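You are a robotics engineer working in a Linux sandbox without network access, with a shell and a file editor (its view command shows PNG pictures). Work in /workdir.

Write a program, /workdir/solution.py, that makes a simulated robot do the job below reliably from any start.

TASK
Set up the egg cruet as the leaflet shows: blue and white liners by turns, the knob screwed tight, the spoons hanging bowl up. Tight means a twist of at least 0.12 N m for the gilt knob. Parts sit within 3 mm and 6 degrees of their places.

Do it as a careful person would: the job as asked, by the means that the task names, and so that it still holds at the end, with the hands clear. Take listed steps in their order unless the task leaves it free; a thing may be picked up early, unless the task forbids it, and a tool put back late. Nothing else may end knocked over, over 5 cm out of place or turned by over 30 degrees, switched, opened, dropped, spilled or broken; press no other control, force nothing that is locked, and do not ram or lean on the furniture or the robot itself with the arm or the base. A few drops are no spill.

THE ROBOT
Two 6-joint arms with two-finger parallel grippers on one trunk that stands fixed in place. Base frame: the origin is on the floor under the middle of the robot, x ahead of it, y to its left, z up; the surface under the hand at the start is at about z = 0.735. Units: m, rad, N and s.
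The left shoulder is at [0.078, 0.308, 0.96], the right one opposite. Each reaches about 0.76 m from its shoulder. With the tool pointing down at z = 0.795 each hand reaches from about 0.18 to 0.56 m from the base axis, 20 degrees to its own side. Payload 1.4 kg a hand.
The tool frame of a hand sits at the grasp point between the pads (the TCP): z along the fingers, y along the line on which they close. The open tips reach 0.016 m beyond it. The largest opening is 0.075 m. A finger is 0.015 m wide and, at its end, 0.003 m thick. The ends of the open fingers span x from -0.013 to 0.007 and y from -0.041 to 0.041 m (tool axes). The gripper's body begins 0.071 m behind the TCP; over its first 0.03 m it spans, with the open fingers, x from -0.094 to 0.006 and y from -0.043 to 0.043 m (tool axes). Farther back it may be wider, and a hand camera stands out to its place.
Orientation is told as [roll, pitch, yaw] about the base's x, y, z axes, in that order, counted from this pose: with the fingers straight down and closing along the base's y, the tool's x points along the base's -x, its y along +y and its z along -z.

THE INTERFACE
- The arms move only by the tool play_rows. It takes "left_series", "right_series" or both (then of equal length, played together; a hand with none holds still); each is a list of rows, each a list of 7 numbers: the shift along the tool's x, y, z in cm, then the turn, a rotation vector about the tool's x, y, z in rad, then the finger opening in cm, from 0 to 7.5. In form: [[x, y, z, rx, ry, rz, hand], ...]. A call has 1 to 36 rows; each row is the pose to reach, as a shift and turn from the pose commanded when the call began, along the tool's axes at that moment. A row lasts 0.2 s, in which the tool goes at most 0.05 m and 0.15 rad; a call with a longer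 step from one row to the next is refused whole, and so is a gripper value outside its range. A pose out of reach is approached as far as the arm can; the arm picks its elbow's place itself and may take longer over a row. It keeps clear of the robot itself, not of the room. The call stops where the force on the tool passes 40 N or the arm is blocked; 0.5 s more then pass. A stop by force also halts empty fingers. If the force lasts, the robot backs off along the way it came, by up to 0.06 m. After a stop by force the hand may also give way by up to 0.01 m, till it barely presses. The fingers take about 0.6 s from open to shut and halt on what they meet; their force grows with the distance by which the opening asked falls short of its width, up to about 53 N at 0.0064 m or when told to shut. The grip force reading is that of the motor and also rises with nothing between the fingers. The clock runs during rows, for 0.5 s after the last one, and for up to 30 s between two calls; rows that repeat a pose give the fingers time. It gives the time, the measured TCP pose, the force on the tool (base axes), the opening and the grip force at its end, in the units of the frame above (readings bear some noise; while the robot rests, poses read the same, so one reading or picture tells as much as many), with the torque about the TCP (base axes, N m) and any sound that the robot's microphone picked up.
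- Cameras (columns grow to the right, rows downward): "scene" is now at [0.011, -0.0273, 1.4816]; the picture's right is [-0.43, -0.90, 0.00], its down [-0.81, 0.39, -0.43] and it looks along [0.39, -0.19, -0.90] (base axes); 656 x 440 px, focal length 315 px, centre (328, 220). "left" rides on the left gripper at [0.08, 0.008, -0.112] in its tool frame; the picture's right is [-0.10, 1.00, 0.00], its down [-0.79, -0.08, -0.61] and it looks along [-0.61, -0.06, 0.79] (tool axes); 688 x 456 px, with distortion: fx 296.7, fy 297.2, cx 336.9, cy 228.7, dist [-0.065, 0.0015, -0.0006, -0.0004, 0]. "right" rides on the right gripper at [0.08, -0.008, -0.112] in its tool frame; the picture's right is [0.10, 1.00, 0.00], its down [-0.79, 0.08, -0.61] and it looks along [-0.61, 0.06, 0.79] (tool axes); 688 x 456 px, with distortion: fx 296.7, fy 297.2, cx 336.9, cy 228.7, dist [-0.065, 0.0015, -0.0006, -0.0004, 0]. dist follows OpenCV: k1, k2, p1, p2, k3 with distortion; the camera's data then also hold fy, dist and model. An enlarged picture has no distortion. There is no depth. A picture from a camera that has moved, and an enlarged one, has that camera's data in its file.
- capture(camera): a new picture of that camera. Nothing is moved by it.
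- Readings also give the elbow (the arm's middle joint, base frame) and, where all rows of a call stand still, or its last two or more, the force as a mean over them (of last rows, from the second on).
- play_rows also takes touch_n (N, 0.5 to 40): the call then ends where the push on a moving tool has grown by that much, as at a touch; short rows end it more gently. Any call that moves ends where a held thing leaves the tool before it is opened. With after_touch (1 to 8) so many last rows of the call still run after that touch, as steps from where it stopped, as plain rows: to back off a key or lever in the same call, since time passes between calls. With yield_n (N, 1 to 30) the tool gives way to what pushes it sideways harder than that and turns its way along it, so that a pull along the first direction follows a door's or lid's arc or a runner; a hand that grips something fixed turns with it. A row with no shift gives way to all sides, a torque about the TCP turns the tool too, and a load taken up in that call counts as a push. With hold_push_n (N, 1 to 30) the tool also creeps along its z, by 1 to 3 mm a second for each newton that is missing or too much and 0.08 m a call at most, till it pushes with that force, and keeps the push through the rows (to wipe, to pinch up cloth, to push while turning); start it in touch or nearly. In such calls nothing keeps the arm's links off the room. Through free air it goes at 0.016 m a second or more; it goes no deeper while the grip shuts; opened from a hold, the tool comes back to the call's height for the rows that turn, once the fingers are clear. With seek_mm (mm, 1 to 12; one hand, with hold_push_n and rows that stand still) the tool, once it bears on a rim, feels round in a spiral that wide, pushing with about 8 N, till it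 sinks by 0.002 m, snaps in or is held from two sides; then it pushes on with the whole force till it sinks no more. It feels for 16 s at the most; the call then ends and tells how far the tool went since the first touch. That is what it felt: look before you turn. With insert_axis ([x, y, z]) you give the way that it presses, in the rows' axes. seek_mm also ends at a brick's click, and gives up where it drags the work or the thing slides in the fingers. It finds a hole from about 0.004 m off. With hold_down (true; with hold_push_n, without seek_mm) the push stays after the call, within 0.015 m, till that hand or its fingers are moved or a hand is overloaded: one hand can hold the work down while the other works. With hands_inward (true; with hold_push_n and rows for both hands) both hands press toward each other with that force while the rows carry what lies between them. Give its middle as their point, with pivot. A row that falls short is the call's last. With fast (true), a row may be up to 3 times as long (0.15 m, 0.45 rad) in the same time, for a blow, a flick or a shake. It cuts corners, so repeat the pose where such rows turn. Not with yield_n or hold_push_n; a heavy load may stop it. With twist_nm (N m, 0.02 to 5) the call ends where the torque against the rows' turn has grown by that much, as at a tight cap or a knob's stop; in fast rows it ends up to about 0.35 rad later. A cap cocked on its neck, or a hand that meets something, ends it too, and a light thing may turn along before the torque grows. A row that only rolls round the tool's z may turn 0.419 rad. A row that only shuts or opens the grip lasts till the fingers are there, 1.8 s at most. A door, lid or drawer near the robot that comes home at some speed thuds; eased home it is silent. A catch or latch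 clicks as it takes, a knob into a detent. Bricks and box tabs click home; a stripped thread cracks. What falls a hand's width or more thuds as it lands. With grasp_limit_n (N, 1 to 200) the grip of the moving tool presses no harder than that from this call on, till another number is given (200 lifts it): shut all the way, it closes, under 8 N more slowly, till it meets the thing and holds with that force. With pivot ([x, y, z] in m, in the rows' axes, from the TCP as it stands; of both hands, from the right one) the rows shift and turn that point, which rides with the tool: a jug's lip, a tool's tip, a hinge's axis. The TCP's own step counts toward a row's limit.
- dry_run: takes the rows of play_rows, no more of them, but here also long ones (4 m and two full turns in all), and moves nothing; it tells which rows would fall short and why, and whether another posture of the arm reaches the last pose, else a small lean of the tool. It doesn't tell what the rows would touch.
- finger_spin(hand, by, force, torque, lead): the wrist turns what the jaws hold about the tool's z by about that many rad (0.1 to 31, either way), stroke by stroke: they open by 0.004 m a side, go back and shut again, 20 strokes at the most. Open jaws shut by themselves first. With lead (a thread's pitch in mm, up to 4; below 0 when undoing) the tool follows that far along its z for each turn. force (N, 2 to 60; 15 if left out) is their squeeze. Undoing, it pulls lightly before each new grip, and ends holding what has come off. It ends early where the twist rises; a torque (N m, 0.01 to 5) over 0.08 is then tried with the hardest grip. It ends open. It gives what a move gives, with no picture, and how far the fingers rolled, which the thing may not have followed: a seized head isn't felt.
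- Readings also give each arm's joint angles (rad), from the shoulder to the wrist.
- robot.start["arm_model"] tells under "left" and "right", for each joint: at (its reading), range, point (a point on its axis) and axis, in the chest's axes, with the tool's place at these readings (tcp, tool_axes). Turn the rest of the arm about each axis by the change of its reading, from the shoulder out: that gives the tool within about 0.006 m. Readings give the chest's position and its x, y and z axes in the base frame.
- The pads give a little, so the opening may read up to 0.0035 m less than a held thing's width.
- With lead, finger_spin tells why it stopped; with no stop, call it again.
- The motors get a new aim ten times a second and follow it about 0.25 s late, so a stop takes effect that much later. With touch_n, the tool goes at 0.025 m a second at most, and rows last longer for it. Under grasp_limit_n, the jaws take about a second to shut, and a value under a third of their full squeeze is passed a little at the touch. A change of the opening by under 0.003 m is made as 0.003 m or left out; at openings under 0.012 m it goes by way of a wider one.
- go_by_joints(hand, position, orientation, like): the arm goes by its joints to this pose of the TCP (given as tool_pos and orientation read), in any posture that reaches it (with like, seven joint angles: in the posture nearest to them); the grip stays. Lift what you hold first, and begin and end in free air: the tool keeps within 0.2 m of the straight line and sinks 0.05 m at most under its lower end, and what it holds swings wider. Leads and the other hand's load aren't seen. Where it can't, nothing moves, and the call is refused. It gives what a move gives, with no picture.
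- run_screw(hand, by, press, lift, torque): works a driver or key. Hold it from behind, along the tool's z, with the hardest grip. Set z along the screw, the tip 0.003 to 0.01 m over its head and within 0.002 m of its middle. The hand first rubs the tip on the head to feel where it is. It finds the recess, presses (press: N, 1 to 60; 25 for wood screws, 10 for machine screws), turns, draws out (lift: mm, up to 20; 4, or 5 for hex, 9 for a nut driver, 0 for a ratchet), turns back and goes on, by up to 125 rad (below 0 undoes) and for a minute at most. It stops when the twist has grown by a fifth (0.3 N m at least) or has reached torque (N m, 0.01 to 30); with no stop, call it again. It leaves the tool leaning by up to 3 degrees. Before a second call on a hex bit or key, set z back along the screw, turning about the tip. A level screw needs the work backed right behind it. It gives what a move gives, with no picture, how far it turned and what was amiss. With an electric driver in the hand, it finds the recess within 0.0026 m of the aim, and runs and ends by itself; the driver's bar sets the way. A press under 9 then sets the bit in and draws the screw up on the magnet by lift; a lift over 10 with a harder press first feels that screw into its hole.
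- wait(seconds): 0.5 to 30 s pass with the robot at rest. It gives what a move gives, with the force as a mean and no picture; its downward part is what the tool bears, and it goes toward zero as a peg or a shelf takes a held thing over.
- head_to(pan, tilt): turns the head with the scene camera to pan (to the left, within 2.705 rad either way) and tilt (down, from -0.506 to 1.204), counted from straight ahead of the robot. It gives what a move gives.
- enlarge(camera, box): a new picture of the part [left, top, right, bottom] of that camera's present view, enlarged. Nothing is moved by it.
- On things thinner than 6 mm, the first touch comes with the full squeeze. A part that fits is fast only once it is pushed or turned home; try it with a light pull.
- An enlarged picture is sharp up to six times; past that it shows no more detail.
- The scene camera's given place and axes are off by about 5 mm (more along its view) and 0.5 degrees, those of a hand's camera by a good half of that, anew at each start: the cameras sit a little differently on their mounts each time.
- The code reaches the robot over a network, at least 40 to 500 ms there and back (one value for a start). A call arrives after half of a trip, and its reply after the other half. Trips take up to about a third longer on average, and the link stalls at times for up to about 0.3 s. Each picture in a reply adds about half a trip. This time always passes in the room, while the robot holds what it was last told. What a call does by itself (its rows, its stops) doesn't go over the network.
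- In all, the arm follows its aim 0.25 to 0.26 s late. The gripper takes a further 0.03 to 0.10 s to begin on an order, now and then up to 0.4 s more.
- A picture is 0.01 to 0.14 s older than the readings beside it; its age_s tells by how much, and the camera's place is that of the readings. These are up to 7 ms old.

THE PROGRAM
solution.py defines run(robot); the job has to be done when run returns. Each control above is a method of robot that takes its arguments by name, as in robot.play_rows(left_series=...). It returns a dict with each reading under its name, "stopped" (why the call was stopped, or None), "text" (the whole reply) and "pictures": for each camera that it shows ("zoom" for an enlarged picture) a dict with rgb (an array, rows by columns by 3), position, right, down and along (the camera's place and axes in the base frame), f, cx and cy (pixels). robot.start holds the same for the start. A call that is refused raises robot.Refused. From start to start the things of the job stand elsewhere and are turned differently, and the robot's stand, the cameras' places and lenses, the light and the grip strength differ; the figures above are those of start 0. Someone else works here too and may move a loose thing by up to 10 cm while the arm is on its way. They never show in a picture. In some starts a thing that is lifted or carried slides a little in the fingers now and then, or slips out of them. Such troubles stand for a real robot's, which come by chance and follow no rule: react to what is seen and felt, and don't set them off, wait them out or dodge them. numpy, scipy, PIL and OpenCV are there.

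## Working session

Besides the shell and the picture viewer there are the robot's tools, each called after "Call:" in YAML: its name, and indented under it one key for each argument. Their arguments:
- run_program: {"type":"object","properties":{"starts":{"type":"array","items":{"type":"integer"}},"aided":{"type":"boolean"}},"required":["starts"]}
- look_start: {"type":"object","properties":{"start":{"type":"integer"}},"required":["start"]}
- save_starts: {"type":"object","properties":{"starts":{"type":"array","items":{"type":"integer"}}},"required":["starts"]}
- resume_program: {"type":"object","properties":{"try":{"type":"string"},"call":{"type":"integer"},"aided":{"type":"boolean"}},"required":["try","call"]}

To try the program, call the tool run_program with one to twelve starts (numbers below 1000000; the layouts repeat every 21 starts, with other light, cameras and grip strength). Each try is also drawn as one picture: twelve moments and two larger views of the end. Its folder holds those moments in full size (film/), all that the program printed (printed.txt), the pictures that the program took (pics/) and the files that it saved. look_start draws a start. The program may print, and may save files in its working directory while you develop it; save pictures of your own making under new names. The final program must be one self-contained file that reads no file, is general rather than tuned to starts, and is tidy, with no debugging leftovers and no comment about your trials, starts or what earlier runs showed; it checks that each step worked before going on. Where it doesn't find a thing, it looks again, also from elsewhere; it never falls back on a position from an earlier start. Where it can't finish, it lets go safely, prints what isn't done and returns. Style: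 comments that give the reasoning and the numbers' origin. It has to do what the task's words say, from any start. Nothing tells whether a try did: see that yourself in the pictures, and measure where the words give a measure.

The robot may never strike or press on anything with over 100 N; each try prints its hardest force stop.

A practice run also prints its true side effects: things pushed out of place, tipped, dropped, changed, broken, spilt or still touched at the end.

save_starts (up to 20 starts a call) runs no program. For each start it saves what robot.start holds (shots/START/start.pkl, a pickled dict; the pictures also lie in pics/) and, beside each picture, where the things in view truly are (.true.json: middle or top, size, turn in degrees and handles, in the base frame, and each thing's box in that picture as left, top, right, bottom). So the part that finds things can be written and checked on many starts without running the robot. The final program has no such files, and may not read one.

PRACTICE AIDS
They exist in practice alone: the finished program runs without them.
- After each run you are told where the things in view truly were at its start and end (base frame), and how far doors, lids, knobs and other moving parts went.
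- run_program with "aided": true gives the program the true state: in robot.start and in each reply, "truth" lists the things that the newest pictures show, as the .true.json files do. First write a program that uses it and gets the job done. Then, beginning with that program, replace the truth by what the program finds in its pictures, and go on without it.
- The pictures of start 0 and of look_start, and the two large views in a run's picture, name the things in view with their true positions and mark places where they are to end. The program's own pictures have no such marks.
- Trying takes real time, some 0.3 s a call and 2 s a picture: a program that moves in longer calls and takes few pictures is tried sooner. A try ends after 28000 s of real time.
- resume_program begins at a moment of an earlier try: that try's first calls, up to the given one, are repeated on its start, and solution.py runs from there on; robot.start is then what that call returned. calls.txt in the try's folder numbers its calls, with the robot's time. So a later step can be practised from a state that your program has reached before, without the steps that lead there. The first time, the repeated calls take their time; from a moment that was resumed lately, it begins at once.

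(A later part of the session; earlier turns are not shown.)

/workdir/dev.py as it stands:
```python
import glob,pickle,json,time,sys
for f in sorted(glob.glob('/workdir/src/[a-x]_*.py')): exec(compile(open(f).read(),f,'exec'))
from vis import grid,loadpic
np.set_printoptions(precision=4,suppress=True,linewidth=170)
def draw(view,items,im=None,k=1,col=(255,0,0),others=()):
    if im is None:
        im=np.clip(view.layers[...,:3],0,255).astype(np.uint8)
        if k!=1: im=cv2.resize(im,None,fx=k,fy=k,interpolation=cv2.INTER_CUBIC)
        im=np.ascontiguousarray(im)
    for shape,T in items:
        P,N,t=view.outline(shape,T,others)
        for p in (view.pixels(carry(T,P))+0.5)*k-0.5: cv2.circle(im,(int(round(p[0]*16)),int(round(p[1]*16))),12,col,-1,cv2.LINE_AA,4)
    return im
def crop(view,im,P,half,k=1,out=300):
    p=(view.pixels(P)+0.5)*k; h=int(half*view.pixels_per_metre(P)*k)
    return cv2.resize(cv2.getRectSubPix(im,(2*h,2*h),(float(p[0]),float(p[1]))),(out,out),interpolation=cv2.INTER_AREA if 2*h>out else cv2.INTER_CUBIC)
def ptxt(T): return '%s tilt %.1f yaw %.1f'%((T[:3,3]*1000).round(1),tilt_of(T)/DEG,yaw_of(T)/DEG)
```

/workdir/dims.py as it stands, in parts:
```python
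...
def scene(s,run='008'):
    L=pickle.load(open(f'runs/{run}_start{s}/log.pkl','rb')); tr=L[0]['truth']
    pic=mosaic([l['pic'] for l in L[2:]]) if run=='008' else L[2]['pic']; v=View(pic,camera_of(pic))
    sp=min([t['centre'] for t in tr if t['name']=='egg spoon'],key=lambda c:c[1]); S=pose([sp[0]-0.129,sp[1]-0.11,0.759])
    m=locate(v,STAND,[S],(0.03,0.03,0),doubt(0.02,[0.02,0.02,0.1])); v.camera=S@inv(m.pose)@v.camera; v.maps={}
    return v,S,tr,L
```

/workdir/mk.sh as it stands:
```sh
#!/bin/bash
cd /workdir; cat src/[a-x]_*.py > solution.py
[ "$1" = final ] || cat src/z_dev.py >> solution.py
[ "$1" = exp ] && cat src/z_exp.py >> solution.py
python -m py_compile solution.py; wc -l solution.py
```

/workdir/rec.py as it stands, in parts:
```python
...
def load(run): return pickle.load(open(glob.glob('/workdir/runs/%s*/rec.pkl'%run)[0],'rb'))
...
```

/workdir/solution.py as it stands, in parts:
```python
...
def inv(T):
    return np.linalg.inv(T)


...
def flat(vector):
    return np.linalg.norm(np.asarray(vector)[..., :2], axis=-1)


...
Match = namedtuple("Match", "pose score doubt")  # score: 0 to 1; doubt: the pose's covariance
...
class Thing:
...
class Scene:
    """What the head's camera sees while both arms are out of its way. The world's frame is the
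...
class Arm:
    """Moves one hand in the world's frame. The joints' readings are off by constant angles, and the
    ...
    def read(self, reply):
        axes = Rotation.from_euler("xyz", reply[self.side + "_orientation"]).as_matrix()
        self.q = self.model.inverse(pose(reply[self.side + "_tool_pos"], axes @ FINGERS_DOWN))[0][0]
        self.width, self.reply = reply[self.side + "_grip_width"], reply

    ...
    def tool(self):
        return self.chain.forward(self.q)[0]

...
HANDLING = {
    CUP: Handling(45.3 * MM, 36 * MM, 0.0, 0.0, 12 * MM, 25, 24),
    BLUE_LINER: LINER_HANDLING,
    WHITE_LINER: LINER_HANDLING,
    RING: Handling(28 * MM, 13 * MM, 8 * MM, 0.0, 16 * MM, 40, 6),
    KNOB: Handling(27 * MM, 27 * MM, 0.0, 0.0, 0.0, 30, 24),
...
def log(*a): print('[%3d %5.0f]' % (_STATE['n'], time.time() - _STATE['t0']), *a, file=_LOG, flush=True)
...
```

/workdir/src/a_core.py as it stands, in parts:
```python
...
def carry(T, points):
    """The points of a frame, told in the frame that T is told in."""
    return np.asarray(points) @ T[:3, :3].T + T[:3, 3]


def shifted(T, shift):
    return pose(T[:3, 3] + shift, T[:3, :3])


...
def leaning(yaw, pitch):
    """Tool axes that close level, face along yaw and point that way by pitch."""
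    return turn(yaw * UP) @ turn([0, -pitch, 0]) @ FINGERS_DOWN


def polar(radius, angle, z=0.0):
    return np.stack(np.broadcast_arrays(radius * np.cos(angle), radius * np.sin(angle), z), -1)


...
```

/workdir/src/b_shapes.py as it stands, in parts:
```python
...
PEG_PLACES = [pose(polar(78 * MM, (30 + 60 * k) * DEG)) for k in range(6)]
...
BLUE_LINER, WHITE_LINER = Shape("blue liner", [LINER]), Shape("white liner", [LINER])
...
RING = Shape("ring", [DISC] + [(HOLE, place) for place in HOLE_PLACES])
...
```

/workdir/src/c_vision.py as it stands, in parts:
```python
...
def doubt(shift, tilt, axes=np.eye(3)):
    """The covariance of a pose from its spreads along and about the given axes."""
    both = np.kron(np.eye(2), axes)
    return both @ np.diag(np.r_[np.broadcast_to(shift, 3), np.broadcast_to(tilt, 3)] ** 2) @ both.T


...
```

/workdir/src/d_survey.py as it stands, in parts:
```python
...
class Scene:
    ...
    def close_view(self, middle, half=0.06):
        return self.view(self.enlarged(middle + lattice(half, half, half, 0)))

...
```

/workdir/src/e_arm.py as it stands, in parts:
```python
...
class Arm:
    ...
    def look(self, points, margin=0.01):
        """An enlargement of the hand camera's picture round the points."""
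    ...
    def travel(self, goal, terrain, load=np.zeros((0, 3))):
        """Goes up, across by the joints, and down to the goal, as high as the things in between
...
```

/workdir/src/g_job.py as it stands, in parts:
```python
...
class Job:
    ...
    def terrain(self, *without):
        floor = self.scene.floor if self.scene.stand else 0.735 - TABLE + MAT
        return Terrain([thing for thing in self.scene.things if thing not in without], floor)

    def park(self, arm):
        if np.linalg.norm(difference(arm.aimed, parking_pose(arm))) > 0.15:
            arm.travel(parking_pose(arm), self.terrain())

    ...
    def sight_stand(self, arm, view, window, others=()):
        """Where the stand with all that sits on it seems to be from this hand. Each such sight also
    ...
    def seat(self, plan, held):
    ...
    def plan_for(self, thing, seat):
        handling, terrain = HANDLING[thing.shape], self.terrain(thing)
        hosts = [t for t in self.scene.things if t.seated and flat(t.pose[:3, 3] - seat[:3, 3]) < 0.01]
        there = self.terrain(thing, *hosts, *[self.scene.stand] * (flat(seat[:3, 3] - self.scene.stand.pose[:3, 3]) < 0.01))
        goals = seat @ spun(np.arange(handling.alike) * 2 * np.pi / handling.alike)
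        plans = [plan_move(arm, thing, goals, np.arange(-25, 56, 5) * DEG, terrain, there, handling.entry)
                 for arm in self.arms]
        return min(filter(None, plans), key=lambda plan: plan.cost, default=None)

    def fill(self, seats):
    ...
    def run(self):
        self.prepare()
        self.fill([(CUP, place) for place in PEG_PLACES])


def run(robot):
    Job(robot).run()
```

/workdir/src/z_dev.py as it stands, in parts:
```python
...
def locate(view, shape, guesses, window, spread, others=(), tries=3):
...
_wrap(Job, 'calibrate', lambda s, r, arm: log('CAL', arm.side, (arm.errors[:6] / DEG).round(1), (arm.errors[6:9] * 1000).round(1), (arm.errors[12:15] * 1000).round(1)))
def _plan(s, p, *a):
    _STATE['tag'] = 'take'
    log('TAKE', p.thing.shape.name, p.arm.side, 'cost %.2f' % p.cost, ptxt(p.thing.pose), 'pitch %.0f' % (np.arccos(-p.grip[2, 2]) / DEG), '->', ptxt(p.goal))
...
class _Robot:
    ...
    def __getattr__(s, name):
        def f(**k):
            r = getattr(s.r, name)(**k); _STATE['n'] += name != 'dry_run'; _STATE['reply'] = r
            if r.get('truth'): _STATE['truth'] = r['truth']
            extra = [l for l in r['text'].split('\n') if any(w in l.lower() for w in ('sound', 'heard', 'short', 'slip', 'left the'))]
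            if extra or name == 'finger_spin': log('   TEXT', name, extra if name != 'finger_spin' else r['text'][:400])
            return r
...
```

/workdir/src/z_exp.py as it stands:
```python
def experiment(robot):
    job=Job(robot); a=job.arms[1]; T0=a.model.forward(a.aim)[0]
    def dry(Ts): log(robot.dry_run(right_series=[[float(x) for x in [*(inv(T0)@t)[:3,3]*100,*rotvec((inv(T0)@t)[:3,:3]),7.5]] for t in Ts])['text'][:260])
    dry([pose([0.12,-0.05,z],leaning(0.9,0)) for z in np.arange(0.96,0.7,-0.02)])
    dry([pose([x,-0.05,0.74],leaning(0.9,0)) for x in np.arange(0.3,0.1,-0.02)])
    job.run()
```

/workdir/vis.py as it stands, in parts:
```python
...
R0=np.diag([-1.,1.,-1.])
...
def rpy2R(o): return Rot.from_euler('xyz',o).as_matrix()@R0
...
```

```bash
cd /workdir && grep -v '^ \+\(File\|[a-z~^]\)' runs/013_start4/log.txt | cut -c1-200 | head -40; python - <<'EOF'
import pickle
R=pickle.load(open('/workdir/runs/013_start4/rec.pkl','rb'))
print([i for i,r in enumerate(R) if r['hand']])
EOF
```

```text
[  1     3]   travel l err [1.4 0.5 2.3] [ 0.   0.2 -0.4] F [0.6, -0.9, 0.7] w 75.1 
[  2     5]   travel r err [-0.2  0.3  0.3] [-0.1  0.1  0.2] F [-0.7, -0.5, -0.1] w 75.1 
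[ 27    37] SURVEY missing {} new knob[ 537.2 -534.7  745.5] t3.7 y0
[ 28    40]   travel l err [-0.6  2.3 -2.6] [0.7 0.7 0.3] F [4.1, -4.1, 0.7] w 75.1 
[ 29    42]   #26 cruet 0.90 [  4.  -10.3   9.3] [-1.9 -1.8  1.1]
[ 30    44]   travel l err [ 1.6 -0.4  1.9] [-0.1 -0.  -0. ] F [-0.6, -0.1, 1.1] w 75.1 
[ 31    45]   #27 cruet 0.90 [-2.   0.8  1.7] [-0.4 -0.4  0.5]
[ 32    46]   travel l err [ 1.9 -1.2 -0.2] [0.4 0.1 0.1] F [0.8, -2.0, 0.8] w 75.1 
[ 33    47]   #28 cruet 0.89 [-1.7 -0.3  2.2] [-0.1  0.   0.1]
[ 34    48]   travel l err [-2.7 -1.2 -2. ] [0.3 0.1 0.1] F [5.9, -4.7, 0.9] w 75.1 
[ 35    50]   #29 cruet 0.86 [0.4 0.4 1.3] [-0.6 -0.3 -0.1]
[ 35    51] CAL left [-0.8  1.   0.4  1.4 -1.  -1.7] [ 7.  -0.6  8.3] [-1.1 -0.6  2.6]
[ 36    54]   travel l err [ 0.4  0.1 -1.1] [-0.1 -0.3 -0.2] F [0.5, 1.3, 1.5] w 75.1 
[ 37    55]   travel r err [-0.7  0.9  0.7] [ 0.   0.2 -0.2] F [2.7, 1.7, 3.1] w 75.1 
[ 38    57]   #30 cruet 0.93 [  1.5  19.1 -10.5] [ 4.1 -1.4 -2.8]
[ 39    59]   travel r err [0.6 0.8 2.5] [-0.2  0.2  0. ] F [0.0, -0.3, 1.4] w 75.1 
[ 40    61]   #31 cruet 0.88 [-5.7  0.7 -0.8] [ 0.  1. -0.]
[ 41    62]   travel r err [-0.1 -0.2  2. ] [-0.2  0.3 -0.1] F [0.5, 0.1, 0.6] w 75.1 
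[ 42    63]   #32 cruet 0.85 [0.9 0.8 2.8] [ 0.5  0.  -0.2]
[ 43    65]   travel r err [ 0.1 -1.2  1.4] [-0.1 -0.3  0.1] F [3.9, 1.0, 2.3] w 75.1 
[ 44    66]   #33 cruet 0.90 [-2.1 -1.  -0.6] [-0.1  0.3 -0.2]
[ 44    68] CAL right [ 0.2 -0.4  0.6  1.6  1.9 -3. ] [11.   3.1  4.9] [ 1.6 -0.2 -3.6]
[ 45    71]   travel r err [ 1.2  1.  -1.5] [ 0.1 -0.1  0.2] F [2.0, -2.1, 1.2] w 75.1 
[ 48    74] SURVEY missing {} new 
[ 48    74] Traceback (most recent call last):
    Job(robot).run()
TypeError: can't multiply sequence by non-int of type 'numpy.bool'

[ 48    74] END
[26, 27, 28, 29, 30, 31, 32, 33]
```

```bash
cd /workdir && python - <<'EOF'
p='src/g_job.py'; s=open(p).read()
a=s.index('        hosts = [t for t in self.scene.things if t.seated and flat'); b=s.index('        goals = seat @ spun')
s=s[:a]+'''        hosts = [t for t in self.scene.things if flat(t.pose[:3, 3] - seat[:3, 3]) < 0.01]
        there = self.terrain(thing, *hosts)
'''+s[b:]
open(p,'w').write(s)
EOF
./mk.sh
cat > fake.py <<'EOF'
"""Kinematic stand-in for the robot: exercises planning and travel without pictures."""
import sys,os,types
os.chdir('/tmp')
src=open('/workdir/solution.py').read()
M=types.ModuleType('sol'); exec(compile(src,'/workdir/solution.py','exec'),M.__dict__)
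os.chdir('/workdir')
import numpy as np,pickle,json,glob
from scipy.spatial.transform import Rotation
from vis import *
pose,turn,UP,DEG=M.pose,M.turn,M.UP,M.DEG
def layout(s):
    tr=json.load(open(glob.glob(f'shots/{s}/pics/*scene.true.json')[0]))['things']
    for f in glob.glob(f'shots/{s}/pics/*.true.json'):
        for t in json.load(open(f))['things']:
            if not any(np.allclose(t['centre'],u['centre']) for u in tr): tr.append(t)
    try: tr=pickle.load(open(f'runs/008_start{s}/log.pkl','rb'))[0]['truth']
    except: pass
    sp=min([t['centre'] for t in tr if t['name']=='egg spoon'],key=lambda c:c[1]); S=pose([sp[0]-0.129,sp[1]-0.11,0.759])
    rack=pose([sp[0],sp[1]+0.125,0.743]); things=[M.Thing(M.STAND,S),M.Thing(M.RACK,rack)]+[M.Thing(M.SPOON,rack@p) for p in M.SLOT_PLACES]
    for t in tr:
        sh={'silver':M.CUP,'blue':M.BLUE_LINER,'white':M.WHITE_LINER,'spoon':M.RING}.get(t['name'].split()[0])
        if sh: things.append(M.Thing(sh,pose([*t['centre'][:2],t['foot_top_z'][0]+(0.005 if t['tilt'] else 0)],turn((t['yaw']+30)*DEG*UP))))
    return S,things
class Fake:
    class Refused(Exception): pass
    def __init__(s,k):
        s.start=pickle.load(open(f'shots/{k}/start.pkl','rb')); s.state={a:b for a,b in s.start.items() if a!='pictures'}; s.state.update(stopped=None,text='')
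        s.T={h:pose(s.start[h+'_tool_pos'],rpy2R(s.start[h+'_orientation'])) for h in ('left','right')}; s.width=0.045; s.rows=0
    def play_rows(s,**k):
        for h in ('left','right'):
            if h+'_series' in k:
                rows=np.array(k[h+'_series']); assert len(rows)<=36 and rows[:,6].max()<=7.5 and rows[:,6].min()>=0
                full=np.vstack([np.zeros(7),rows]); s.rows+=len(rows)
                assert np.linalg.norm(np.diff(full[:,:3],axis=0),axis=1).max()<=5,'step'
                r=Rotation.from_rotvec(full[:,3:6]); assert (r[:-1].inv()*r[1:]).magnitude().max()<=0.15,'turn'
                s.T[h]=s.T[h]@pose(rows[-1,:3]/100,turn(rows[-1,3:6]))
                s.state[h+'_tool_pos']=s.T[h][:3,3].copy(); s.state[h+'_orientation']=Rotation.from_matrix(s.T[h][:3,:3]@R0).as_euler('xyz')
                s.state[h+'_grip_width']=rows[-1,6]/100 if rows[-1,6]>0 else s.width
        return dict(s.state)
    def __getattr__(s,n): return lambda **k: dict(s.state)
class FV:
    def __init__(s,c): s.camera=c
    def scan(s,shape,T,shifts,*a): return -np.linalg.norm(shifts,axis=1)
def go(k):
    S,things=layout(k); r=Fake(k)
    M.locate=lambda view,shape,guesses,window,spread,others=(),tries=3: M.Match(guesses[len(guesses)//2],0.9,spread*0.01)
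    M.fit=lambda sights,shape,T,reach,expected,spread: M.Match(T,0.9,spread*0.01)
    M.Arm.look=lambda s,*a,**k: FV(s.tool@s.mount)
    def fx(s): s.things+=things; s.stand,s.rack=things[:2]
    M.Scene.find_fixtures=fx; M.Scene.survey=lambda s:None
    take=M.Job.take
    def tk(s,plan,*a,**k): r.width=M.HANDLING[plan.thing.shape].width; return take(s,plan,*a,**k)
    M.Job.take=tk; M.run(r); M.Job.take=take
    return r
if __name__=='__main__':
    for k in sys.argv[1:]: print(k,go(int(k)).rows)
EOF
time python fake.py 4; tail -30 /tmp/log.txt | cut -c1-200
```

```text
1297 solution.py
4 790
[ 60     7]   travel r err [ 0. -0. -0.] [0. 0. 0.] F [-0.3, 0.3, -0.1] w 59.3 
[ 60     8] TAKE cup right cost 0.19 [ 406. -461.  743.] t0.0 y159 pitch 10 -> [ 420. -281.  759.] t0.0 y165
[ 61     8]   travel r err [0. 0. 0.] [-0.  0.  0.] F [-0.3, 0.3, -0.1] w 59.3 
[ 62     8]   glide r err [0. 0. 0.] [-0.  0.  0.] F [-0.3, 0.3, -0.1] w 59.3 
[ 63     8]   glide r err [0. 0. 0.] [-0.  0.  0.] F [-0.3, 0.3, -0.1] w 59.3 
[ 64     8]   jaws w 45.3 f 0.0 F [-0.3, 0.3, -0.1]
[ 65     8]   glide r err [0. 0. 0.] [-0.  0.  0.] F [-0.3, 0.3, -0.1] w 45.3 
[ 66     8]   travel r err [-0.  0.  0.] [-0. -0. -0.] F [-0.3, 0.3, -0.1] w 45.3 
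[ 67     8]   glide r err [0. 0. 0.] [-0.  0.  0.] F [-0.3, 0.3, -0.1] w 45.3 
[ 68     8]   glide r err [0. 0. 0.] [-0.  0.  0.] F [-0.3, 0.3, -0.1] w 45.3 
[ 69     8]   glide r err [0. 0. 0.] [-0.  0.  0.] F [-0.3, 0.3, -0.1] w 45.3 
[ 70     8]   jaws w 59.3 f 0.0 F [-0.3, 0.3, -0.1]
[ 71     8]   glide r err [0. 0. 0.] [-0.  0.  0.] F [-0.3, 0.3, -0.1] w 59.3 
[ 71     8] SEATED -0.001488244314679199
[ 72     8]   travel r err [ 0. -0. -0.] [ 0. -0. -0.] F [-0.3, 0.3, -0.1] w 59.3 
[ 72     8] TAKE cup left cost 0.24 [361. 168. 743.] t0.0 y-1 pitch 25 -> [ 420. -125.  759.] t0.0 y-30
[ 73     8]   travel l err [ 0.1  0.1 -0. ] [ 0. -0.  0.] F [0.0, -0.1, 0.3] w 59.3 
[ 74     8]   glide l err [ 0.   0.1 -0. ] [ 0. -0.  0.] F [0.0, -0.1, 0.3] w 59.3 
[ 75     8]   glide l err [ 0.   0.1 -0. ] [ 0. -0.  0.] F [0.0, -0.1, 0.3] w 59.3 
[ 76     8]   jaws w 45.3 f 0.1 F [0.0, -0.1, 0.3]
[ 77     8]   glide l err [ 0.   0.1 -0. ] [ 0. -0.  0.] F [0.0, -0.1, 0.3] w 45.3 
[ 78     8]   travel l err [ 0.1  0.  -0. ] [ 0. -0.  0.] F [0.0, -0.1, 0.3] w 45.3 
[ 79     8]   glide l err [ 0.1  0.  -0. ] [ 0. -0.  0.] F [0.0, -0.1, 0.3] w 45.3 
[ 80     8]   glide l err [ 0.1  0.  -0. ] [ 0. -0.  0.] F [0.0, -0.1, 0.3] w 45.3 
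[ 81     8]   glide l err [ 0.1  0.  -0. ] [ 0. -0.  0.] F [0.0, -0.1, 0.3] w 45.3 
[ 82     8]   jaws w 59.3 f 0.1 F [0.0, -0.1, 0.3]
[ 83     8]   glide l err [ 0.1  0.  -0. ] [ 0. -0.  0.] F [0.0, -0.1, 0.3] w 59.3 
[ 83     8] SEATED -0.0015044191093827042
[ 84     8]   travel l err [-0.2 -0.   0. ] [-0.  0. -0.] F [0.0, -0.1, 0.3] w 59.3 
[ 84     8] END
real	0m8.648s
user	0m12.963s
sys	0m0.619s
```

Call:
run_program:
  starts: [4]

```text
start 4: the program ran to its end; ended at 256 s after 156 calls; force stops 0; side effects: none; picture: runs/014_start4/film.png
truly, at the start (base frame, m): silver egg cup middle [0.335, -0.033, 0.764], turned -90.0 degrees; blue china liner middle [0.459, -0.011, 0.76], turned 91.0 degrees; silver egg cup middle [0.424, -0.369, 0.764], turned -65.0 degrees; white china liner middle [0.431, 0.092, 0.76], turned 55.0 degrees; silver egg cup middle [0.357, 0.079, 0.764], turned 155.0 degrees; blue china liner middle [0.486, 0.163, 0.76], turned -5.0 degrees; silver egg cup middle [0.406, -0.461, 0.764], turned 129.0 degrees; white china liner middle [0.507, -0.35, 0.76], turned 147.0 degrees; silver egg cup middle [0.361, 0.168, 0.764], turned -31.0 degrees; blue china liner middle [0.485, -0.473, 0.76], turned 127.0 degrees; silver egg cup middle [0.335, -0.537, 0.764], turned -90.0 degrees; white china liner middle [0.425, -0.537, 0.76], turned -90.0 degrees; spoon ring middle [0.629, -0.471, 0.75], turned 22.0 degrees; egg spoon middle [0.549, -0.093, 0.798], turned -90.0 degrees; egg spoon middle [0.549, -0.043, 0.798], turned -90.0 degrees; egg spoon middle [0.549, 0.007, 0.798], turned -90.0 degrees
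truly, at the end (base frame, m): silver egg cup middle [0.353, -0.164, 0.78], turned -43.0 degrees; blue china liner middle [0.459, -0.011, 0.76], turned 91.0 degrees; silver egg cup middle [0.488, -0.242, 0.78], turned -80.0 degrees; white china liner middle [0.431, 0.092, 0.76], turned 55.0 degrees; silver egg cup middle [0.487, -0.165, 0.78], turned -174.0 degrees; blue china liner middle [0.486, 0.163, 0.76], turned -5.0 degrees; silver egg cup middle [0.42, -0.28, 0.78], turned 39.0 degrees; white china liner middle [0.507, -0.35, 0.76], turned 147.0 degrees; silver egg cup middle [0.42, -0.124, 0.78], turned -61.0 degrees; blue china liner middle [0.485, -0.473, 0.76], turned 127.0 degrees; silver egg cup middle [0.353, -0.241, 0.78], turned -90.0 degrees; white china liner middle [0.425, -0.537, 0.76], turned -90.0 degrees; spoon ring middle [0.629, -0.471, 0.75], turned 22.0 degrees; egg spoon middle [0.549, -0.093, 0.798], turned -90.0 degrees; egg spoon middle [0.549, -0.043, 0.798], turned -90.0 degrees; egg spoon middle [0.549, 0.007, 0.798], turned -90.0 degrees
```

```bash
cd /workdir && sed -n '/CAL right/,$p' runs/014_start4/log.txt | cut -c1-150 | head -75; tail -2 runs/014_start4/log.txt
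```

```text
[ 46    61] CAL right [ 0.2 -0.2  0.6  1.6  1.9 -3. ] [10.2  3.7  5.5] [ 1.7 -0.2 -3.6]
[ 47    63]   travel r err [ 1.1  1.6 -2. ] [ 0.3 -0.   0.5] F [-0.1, 1.4, -0.1] w 75.1 
[ 50    65] SURVEY missing {} new 
[ 50    66] TAKE cup right cost 0.07 [ 426.6 -372.9  747.6] t0.4 y0 pitch 0 -> [ 489.6 -244.7  765. ] t0.0 y-15
[ 51    68]   travel r err [-0.3 -0.6  3.2] [-0.1 -0.2 -0.2] F [-4.3, 1.7, -0.4] w 59.2 
[ 52    68]   #36 cup 0.80 [-1.2  1.8  1.4] [ 0.2  0.2 -0. ]
[ 53    69]   glide r err [-0.6 -0.  -2.7] [-0.2 -0.   0.3] F [-5.6, 0.9, 0.7] w 59.2 
[ 54    70]   glide r err [1.6 0.8 1.8] [ 0.2  0.  -0.1] F [0.6, -0.2, 0.0] w 59.2 
[ 55    71]   jaws w 43.9 f 21.1 F [-1.0, 0.5, 0.4]
[ 56    72]   glide r err [-0.6  0.3 -5.2] [0.3 0.8 0.1] F [0.6, -0.1, -1.4] w 43.9 
[ 57    74]   travel r err [2.7 1.  1.7] [0.4 0.1 0.1] F [-1.7, -1.0, 1.0] w 43.9 
[ 58    75]   #37 cruet 0.80 [-0.4  1.6  1.1] [-0.7  0.4 -0.2]
[ 58    75]   #38 cup 0.75 [-1.  -0.5  1.7] [-0.5  0.6  0. ]
[ 59    76]   glide r err [-0.7 -0.7 -3.3] [ 0.   0.3 -0.3] F [1.3, 0.1, 0.0] w 43.9 
[ 60    77]   #39 cruet 0.78 [-1.   0.7  0.8] [-0.6  0.2 -0.2]
[ 60    77]   #40 cup 0.74 [-0.   0.   0.1] [ 0.  0. -0.]
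[ 61    78]   glide r err [-2.4 -0.3 -1.8] [-0.2  0.5 -0.1] F [4.9, 0.3, -1.1] w 43.9 
[ 62    79]   glide r err [0.6 0.5 8.7] [-0.2 -0.4 -0. ] F [-1.1, -0.9, 0.3] w 43.9 
[ 63    79]   jaws w 57.8 f 0.1 F [-1.8, 0.1, 0.0]
[ 64    80]   glide r err [-0.5  0.4  0.1] [-0.4 -0.  -0.1] F [0.1, 0.0, -0.6] w 57.8 
[ 64    80] SEATED 0.007194909379041992
[ 65    82]   travel r err [1.4 1.3 1.7] [-0.1 -0.3  0.4] F [1.0, -2.1, 1.1] w 57.8 
[ 68    84] SURVEY missing {} new 
[ 68    85] TAKE cup right cost 0.07 [340.1 -34.6 746.9] t0.2 y0 pitch 0 -> [ 355.  -165.7  765. ] t0.0 y45
[ 69    87]   travel r err [1.5 4.1 4.7] [ 0.2 -0.6 -0. ] F [0.6, -0.3, 1.3] w 57.8 
[ 70    88]   #41 cup 0.73 [-2.5  3.5  2.2] [1.  0.5 0. ]
[ 71    89]   glide r err [-0.3 -1.6  0.9] [-0.5 -0.4 -0.1] F [-0.2, 0.5, 0.8] w 57.8 
[ 72    89]   glide r err [-0.8 -0.7 -0.4] [ 0.3  0.3 -0. ] F [0.3, 1.0, -0.3] w 57.8 
[ 73    90]   jaws w 43.5 f 22.3 F [0.2, 0.8, 1.0]
[ 74    91]   glide r err [-2.6 -2.5 -8.8] [-0.2  0.9  0.2] F [0.5, -0.4, -0.7] w 43.5 
[ 75    93]   travel r err [-0.4  0.1 -0.5] [0.5 0.5 0.3] F [0.4, 0.3, 0.1] w 43.5 
[ 76    94]   #42 cruet 0.78 [-0.6  0.3 -1.5] [0.  0.7 0.1]
[ 76    94]   #43 cup 0.71 [ 0.3 -1.8  1.3] [-0.8 -0.4  0. ]
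[ 77    95]   glide r err [ 0.7 -1.8 -2. ] [-0.2 -0.1 -0.1] F [2.6, 2.2, -0.8] w 43.5 
[ 78    96]   #44 cruet 0.86 [-0.7 -0.2 -0.8] [-0.3  0.7  0.1]
[ 78    96]   #45 cup 0.66 [-0.3  1.7 -5.3] [-1.  -0.2  0. ]
[ 79    97]   glide r err [-0.5 -1.5 -2.6] [-0.1  0.7  0.1] F [-2.6, 0.3, -1.1] w 43.5 
[ 80    98]   glide r err [0.9 0.2 2.4] [ 0.5 -0.4 -0. ] F [-0.6, -0.1, 0.4] w 43.5 
[ 81    99]   jaws w 57.5 f 0.1 F [-1.3, -1.0, 1.1]
[ 82    99]   glide r err [-0.   0.4 -1.9] [ 0.1  0.2 -0.1] F [-0.3, 0.4, -0.5] w 57.5 
[ 82    99] SEATED 0.0008752080015316244
[ 83   102]   travel r err [ 0.6  0.  -2. ] [ 0.3 -0.4  0.2] F [1.2, 0.6, -0.4] w 57.5 
[ 86   104] SURVEY missing {} new 
[ 86   105] TAKE cup right cost 0.10 [363.   77.8 747.1] t0.3 y-0 pitch 15 -> [ 490.1 -166.7  765. ] t0.0 y30
[ 87   108]   travel r err [4.  0.3 5.8] [ 0.6 -0.6 -0.2] F [2.8, 3.4, 0.7] w 60.5 
[ 88   109]   #46 cup 0.70 [-0.6  3.2  4.3] [0.9 0.1 0. ]
[ 89   109]   glide r err [ 1.  -0.7 -0.4] [-0.4 -0.2  0.1] F [-4.1, -4.5, 1.4] w 60.5 
[ 90   110]   glide r err [-0.3  1.   1. ] [-0.1 -0.1 -0. ] F [-0.5, -0.1, -0.3] w 60.5 
[ 91   111]   jaws w 43.5 f 22.7 F [0.3, 1.2, 0.6]
[ 92   113]   glide r err [-5.  -3.  -9.3] [-0.7  0.7  0.1] F [0.5, 0.7, -1.7] w 43.5 
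[ 93   115]   travel r err [-0.9  0.9  1.5] [-0.2  0.  -0.1] F [0.1, -0.2, -0.5] w 43.5 
[ 94   115]   #47 cruet 0.72 [ 0.8 -0.3  0. ] [0.1 0.2 0. ]
[ 94   115]   #48 cup 0.71 [0.5 0.1 1.2] [-0.4 -0.3  0.2]
[ 95   116]   glide r err [-2.4 -0.9 -4.5] [-0.   0.2 -0.1] F [0.4, -0.1, -0.6] w 43.5 
[ 96   117]   #49 cruet 0.74 [ 0.5 -0.5  0.2] [0.2 0.1 0.1]
[ 96   118]   #50 cup 0.76 [ 0.1 -0.1  0.1] [ 0.2 -0.3  0. ]
[ 97   118]   glide r err [ 0.7 -0.  -1.1] [ 0.1 -0.  -0.1] F [-6.3, -1.2, -0.9] w 43.5 
[ 98   119]   glide r err [-0.1  0.4  2.2] [ 0.1 -0.2  0.1] F [-1.5, -0.2, -0.3] w 43.5 
[ 99   120]   jaws w 57.5 f 0.1 F [-0.3, -0.5, -0.2]
[100   120]   glide r err [-1.  -0.7 -2.9] [-0.1  0.3  0.1] F [3.3, 0.1, -1.7] w 57.5 
[100   120] SEATED 0.0007070926869270355
[101   123]   travel r err [ 2.3 -0.2  0.5] [-0.  -0.1  0.3] F [1.7, -3.1, 1.6] w 57.5 
[104   125] SURVEY missing {} new 
[104   125] TAKE cup right cost 0.11 [ 336.6 -542.   746.2] t0.2 y0 pitch 10 -> [ 354.5 -243.7  765. ] t0.0 y-0
[105   127]   travel r err [ 2.1 -1.1  2.9] [-0.3 -0.1  0.1] F [0.0, -1.3, 2.1] w 57.5 
[106   127]   #51 cup 0.78 [-5.1  0.5  2.9] [-0.5  0.2 -0. ]
[107   128]   glide r err [ 1.2  2.7 -0.7] [0.6 0.  0.1] F [-2.7, 3.6, 0.9] w 57.5 
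[108   129]   glide r err [-0.3  0.5 -0.4] [0.2 0.1 0.2] F [0.6, -0.7, 0.1] w 57.5 
[109   130]   jaws w 43.9 f 20.8 F [0.2, 0.2, 0.7]
[110   131]   glide r err [-0.8  1.3 -5.4] [0.4 0.3 0.1] F [0.4, 0.0, -0.9] w 43.9 
[111   134]   travel r err [-3.1 -0.7 -2.1] [-0.3 -0.2  0.1] F [0.0, -0.8, 0.7] w 43.9 
[112   135]   #52 cruet 0.72 [-1.1  0.4 -0.4] [0.3 0.2 0.1]
[112   135]   #53 cup 0.78 [-0.1  1.   1.6] [ 0.7  0.2 -0. ]
[113   136]   glide r err [ 0.2  0.9 -0.7] [ 0.2  0.6 -0.1] F [-1.9, -0.4, 1.5] w 43.9 
[114   137]   #54 cruet 0.71 [-0.1  0.2 -0.7] [0.3 0.2 0.1]
[156   183]   travel l err [ 0.3  0.1 -5.3] [-0.5 -0.3  0.2] F [0.0, 0.1, 0.5] w 57.8 
[156   183] END
```

View /workdir/runs/014_start4/film.png

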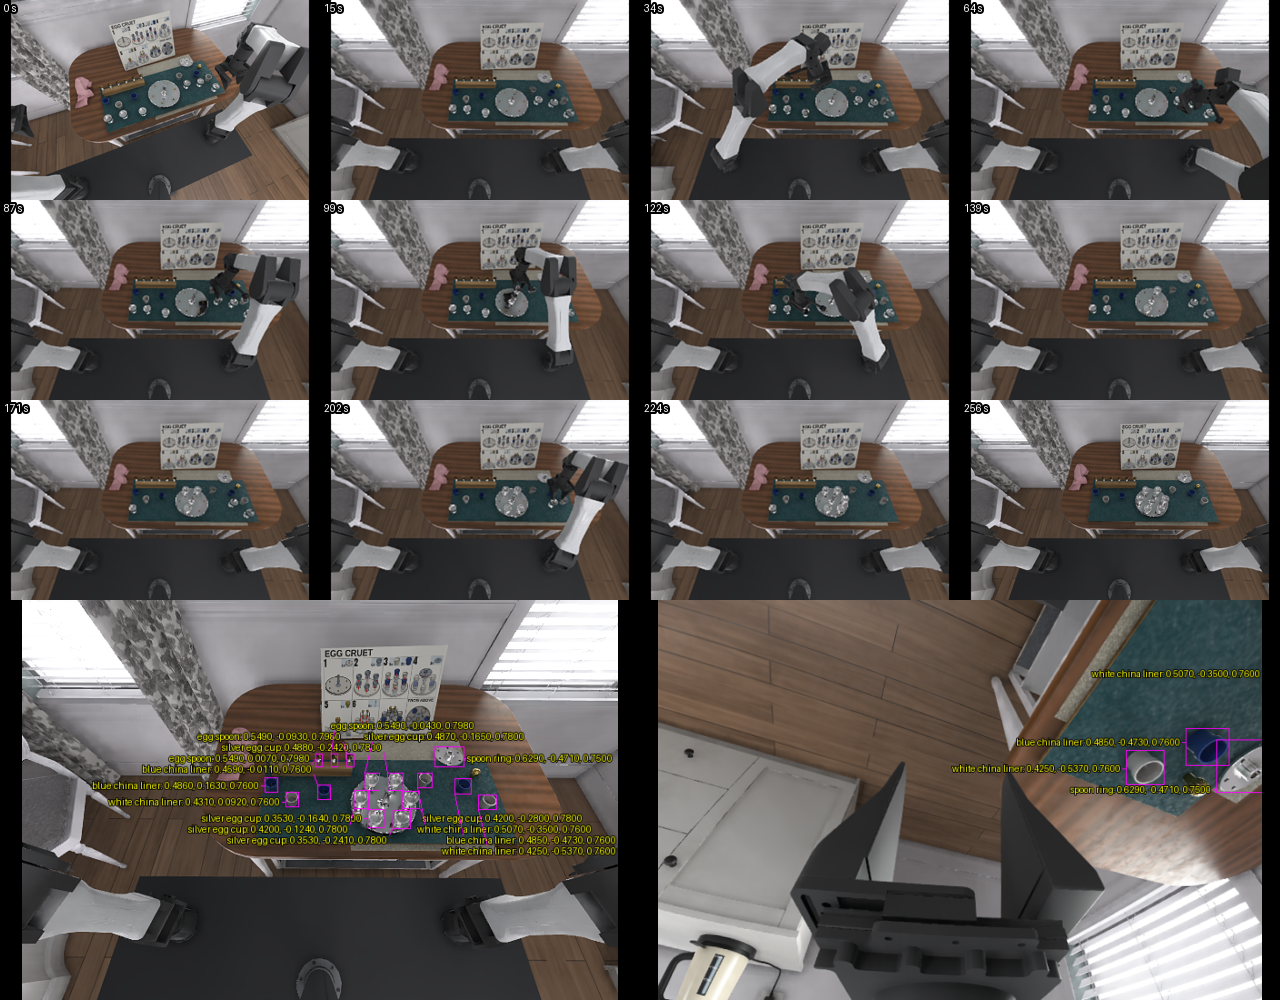

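```bash
cd /workdir && sed -n 58,64p runs/014_start4/calls.txt | cut -c1-300; python rec.py 014_start4 36 39 43 45
```

```text
58 95.9 s enlarge
59 97.5 s play_rows
60 97.6 s enlarge
61 99.0 s play_rows
62 100.4 s play_rows
63 101.3 s play_rows
64 102.9 s play_rows
```

View /workdir/pics/r.png

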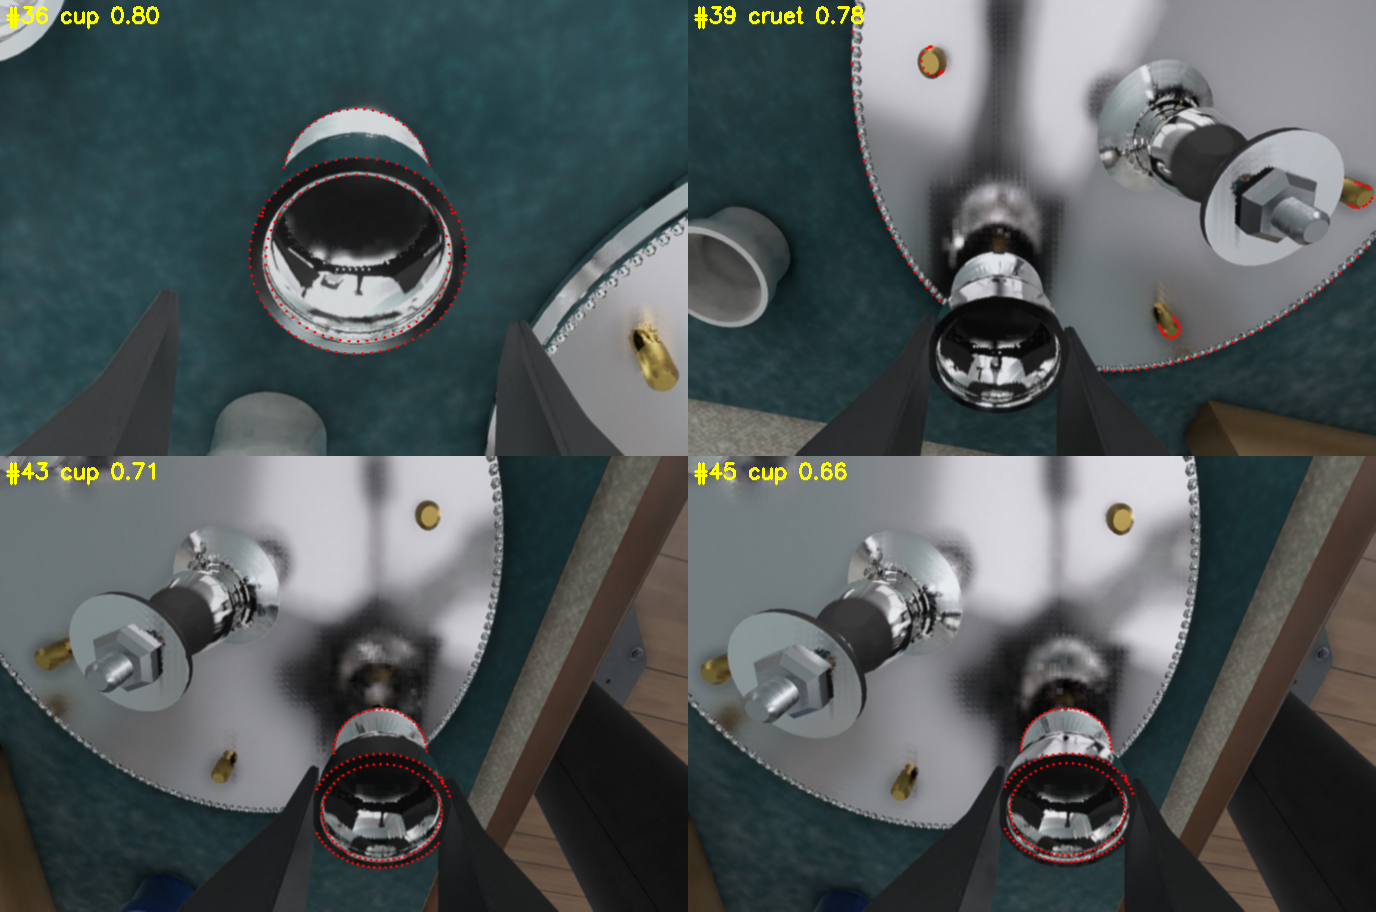

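```bash
cd /workdir && python - <<'EOF'
p='src/z_dev.py'; s=open(p).read()
s=s.replace("for w in ('sound', 'heard', 'short', 'slip', 'left the')","for w in ('sound', 'heard', 'short', 'slip', 'left the', 'touch', 'stop', 'sank', 'felt')")
s=s.replace("def _plan(s, p, *a):","def _plan(s, p, *a, **k):")
open(p,'w').write(s)
open('src/z_exp.py','w').write('''def experiment(robot):
    job=Job(robot); job.run()
    job.fill([((BLUE_LINER, WHITE_LINER)[k % 2], shifted(place, 0.019 * UP)) for k, place in enumerate(PEG_PLACES)])
    job.fill([(RING, pose(0.084 * UP))])
    job.scene.close_view(job.scene.stand.pose[:3,3]+0.05*UP,0.11)
    arm=job.arms[1]; S=job.scene.stand.pose
    arm.opening=0.075
    for yaw,pitch,h in ((0.3,0,0.125),(0.3,0.6,0.15),(1.3,-0.3,0.14)):
        arm.travel(pose(S[:3,3]+h*UP,leaning(yaw,pitch)),job.terrain())
        v=arm.look(carry(S,polar(0.1,np.arange(12)*30*DEG,0.03)))
        job.sight_stand(arm,v,0.006)
        v=arm.look(carry(S,polar(0.05,np.arange(12)*30*DEG,0.09)))
        locate(v,RING,[job.scene.things[-1].pose],(0.006,)*3,doubt(0.005,0.05),arm.solids)
    job.park(arm)
''')
EOF
./mk.sh exp
```

```text
1311 solution.py
```

Call:
run_program:
  starts: [4,3]

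```text
start 4: the program ran to its end; ended at 360 s after 220 calls; force stops 0; side effects: egg liner is still touched; picture: runs/015_start4/film.png
truly, at the start (base frame, m): silver egg cup middle [0.335, -0.033, 0.764], turned -90.0 degrees; blue china liner middle [0.459, -0.011, 0.76], turned 91.0 degrees; silver egg cup middle [0.424, -0.369, 0.764], turned -65.0 degrees; white china liner middle [0.431, 0.092, 0.76], turned 55.0 degrees; silver egg cup middle [0.357, 0.079, 0.764], turned 155.0 degrees; blue china liner middle [0.486, 0.163, 0.76], turned -5.0 degrees; silver egg cup middle [0.406, -0.461, 0.764], turned 129.0 degrees; white china liner middle [0.507, -0.35, 0.76], turned 147.0 degrees; silver egg cup middle [0.361, 0.168, 0.764], turned -31.0 degrees; blue china liner middle [0.485, -0.473, 0.76], turned 127.0 degrees; silver egg cup middle [0.335, -0.537, 0.764], turned -90.0 degrees; white china liner middle [0.425, -0.537, 0.76], turned -90.0 degrees; spoon ring middle [0.629, -0.471, 0.75], turned 22.0 degrees; egg spoon middle [0.549, -0.093, 0.798], turned -90.0 degrees; egg spoon middle [0.549, -0.043, 0.798], turned -90.0 degrees; egg spoon middle [0.549, 0.007, 0.798], turned -90.0 degrees
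truly, at the end (base frame, m): silver egg cup middle [0.353, -0.164, 0.78], turned -44.0 degrees; blue china liner middle [0.353, -0.164, 0.8], turned 1.0 degrees; silver egg cup middle [0.488, -0.242, 0.78], turned -81.0 degrees; white china liner middle [0.431, 0.092, 0.76], turned 55.0 degrees; silver egg cup middle [0.487, -0.164, 0.78], turned -160.0 degrees; blue china liner middle [0.486, 0.163, 0.76], turned -5.0 degrees; silver egg cup middle [0.42, -0.28, 0.78], turned 84.0 degrees; white china liner middle [0.487, -0.242, 0.8], turned 162.0 degrees; silver egg cup middle [0.419, -0.125, 0.78], turned -61.0 degrees; blue china liner middle [0.42, -0.279, 0.838], turned 97.0 degrees; silver egg cup middle [0.353, -0.242, 0.78], turned -90.0 degrees; white china liner middle [0.353, -0.241, 0.8], turned -29.0 degrees; spoon ring middle [0.629, -0.471, 0.75], turned 22.0 degrees; egg spoon middle [0.549, -0.093, 0.798], turned -90.0 degrees; egg spoon middle [0.549, -0.043, 0.798], turned -90.0 degrees; egg spoon middle [0.549, 0.007, 0.798], turned -90.0 degrees
, *a, **k)
  File "solution.py", line 1182, in seat
    seen = self.sight_stand(arm, view, 0.006, shape.at(arm.tool @ held))
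  File "solution.py", line 1089, in sight_stand
    raise Trouble(f"the {arm.side} hand can't make out the stand")
<run_path>.Trouble: the right hand can't make out the stand

start 3: the program ran to its end; ended at 96 s after 50 calls; force stops 0; side effects: none; picture: runs/015_start3/film.png
truly, at the start (base frame, m): silver egg cup middle [0.444, 0.102, 0.764], turned 15.0 degrees; blue china liner middle [0.324, 0.109, 0.76], turned 127.0 degrees; silver egg cup middle [0.548, -0.102, 0.764], turned 166.0 degrees; white china liner middle [0.284, 0.229, 0.76], turned 112.0 degrees; silver egg cup middle [0.577, 0.302, 0.76], turned -148.0 degrees; blue china liner middle [0.426, 0.264, 0.76], turned -15.0 degrees; silver egg cup middle [0.262, -0.201, 0.764], turned -27.0 degrees; white china liner middle [0.369, -0.242, 0.76], turned 139.0 degrees; silver egg cup middle [0.35, 0.337, 0.764], turned 80.0 degrees; blue china liner middle [0.375, -0.305, 0.76], turned -90.0 degrees; silver egg cup middle [0.285, -0.311, 0.764], turned 125.0 degrees; white china liner middle [0.375, -0.387, 0.76], turned -90.0 degrees; spoon ring middle [0.545, -0.219, 0.752], turned -5.0 degrees; egg spoon middle [0.499, 0.057, 0.798], turned -90.0 degrees; egg spoon middle [0.499, 0.107, 0.798], turned -90.0 degrees; egg spoon middle [0.499, 0.157, 0.798], turned -90.0 degrees
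truly, at the end (base frame, m): silver egg cup middle [0.444, 0.102, 0.764], turned 15.0 degrees; blue china liner middle [0.324, 0.109, 0.76], turned 127.0 degrees; silver egg cup middle [0.548, -0.102, 0.764], turned 166.0 degrees; white china liner middle [0.284, 0.229, 0.76], turned 112.0 degrees; silver egg cup middle [0.577, 0.302, 0.76], turned -148.0 degrees; blue china liner middle [0.426, 0.264, 0.76], turned -15.0 degrees; silver egg cup middle [0.262, -0.201, 0.764], turned -27.0 degrees; white china liner middle [0.369, -0.242, 0.76], turned 139.0 degrees; silver egg cup middle [0.35, 0.337, 0.764], turned 80.0 degrees; blue china liner middle [0.375, -0.305, 0.76], turned -90.0 degrees; silver egg cup middle [0.285, -0.402, 0.764], turned 124.0 degrees; spoon ring middle [0.545, -0.219, 0.752], turned -5.0 degrees; egg spoon middle [0.499, 0.057, 0.798], turned -90.0 degrees; egg spoon middle [0.499, 0.107, 0.798], turned -90.0 degrees; egg spoon middle [0.499, 0.157, 0.798], turned -90.0 degrees; egg spoon middle [0.499, 0.207, 0.798], turned -90.0 degrees
, in fill
    self.seat(plan, self.take(plan))
                    ~~~~~~~~~^^^^^^
  File "solution.py", line 1265, in g
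    r = f(self, *a, **k)
  File "solution.py", line 1150, in take
    raise Trouble(f"the {thing.shape.name} is not where it was")
<run_path>.Trouble: the cup is not where it was
```

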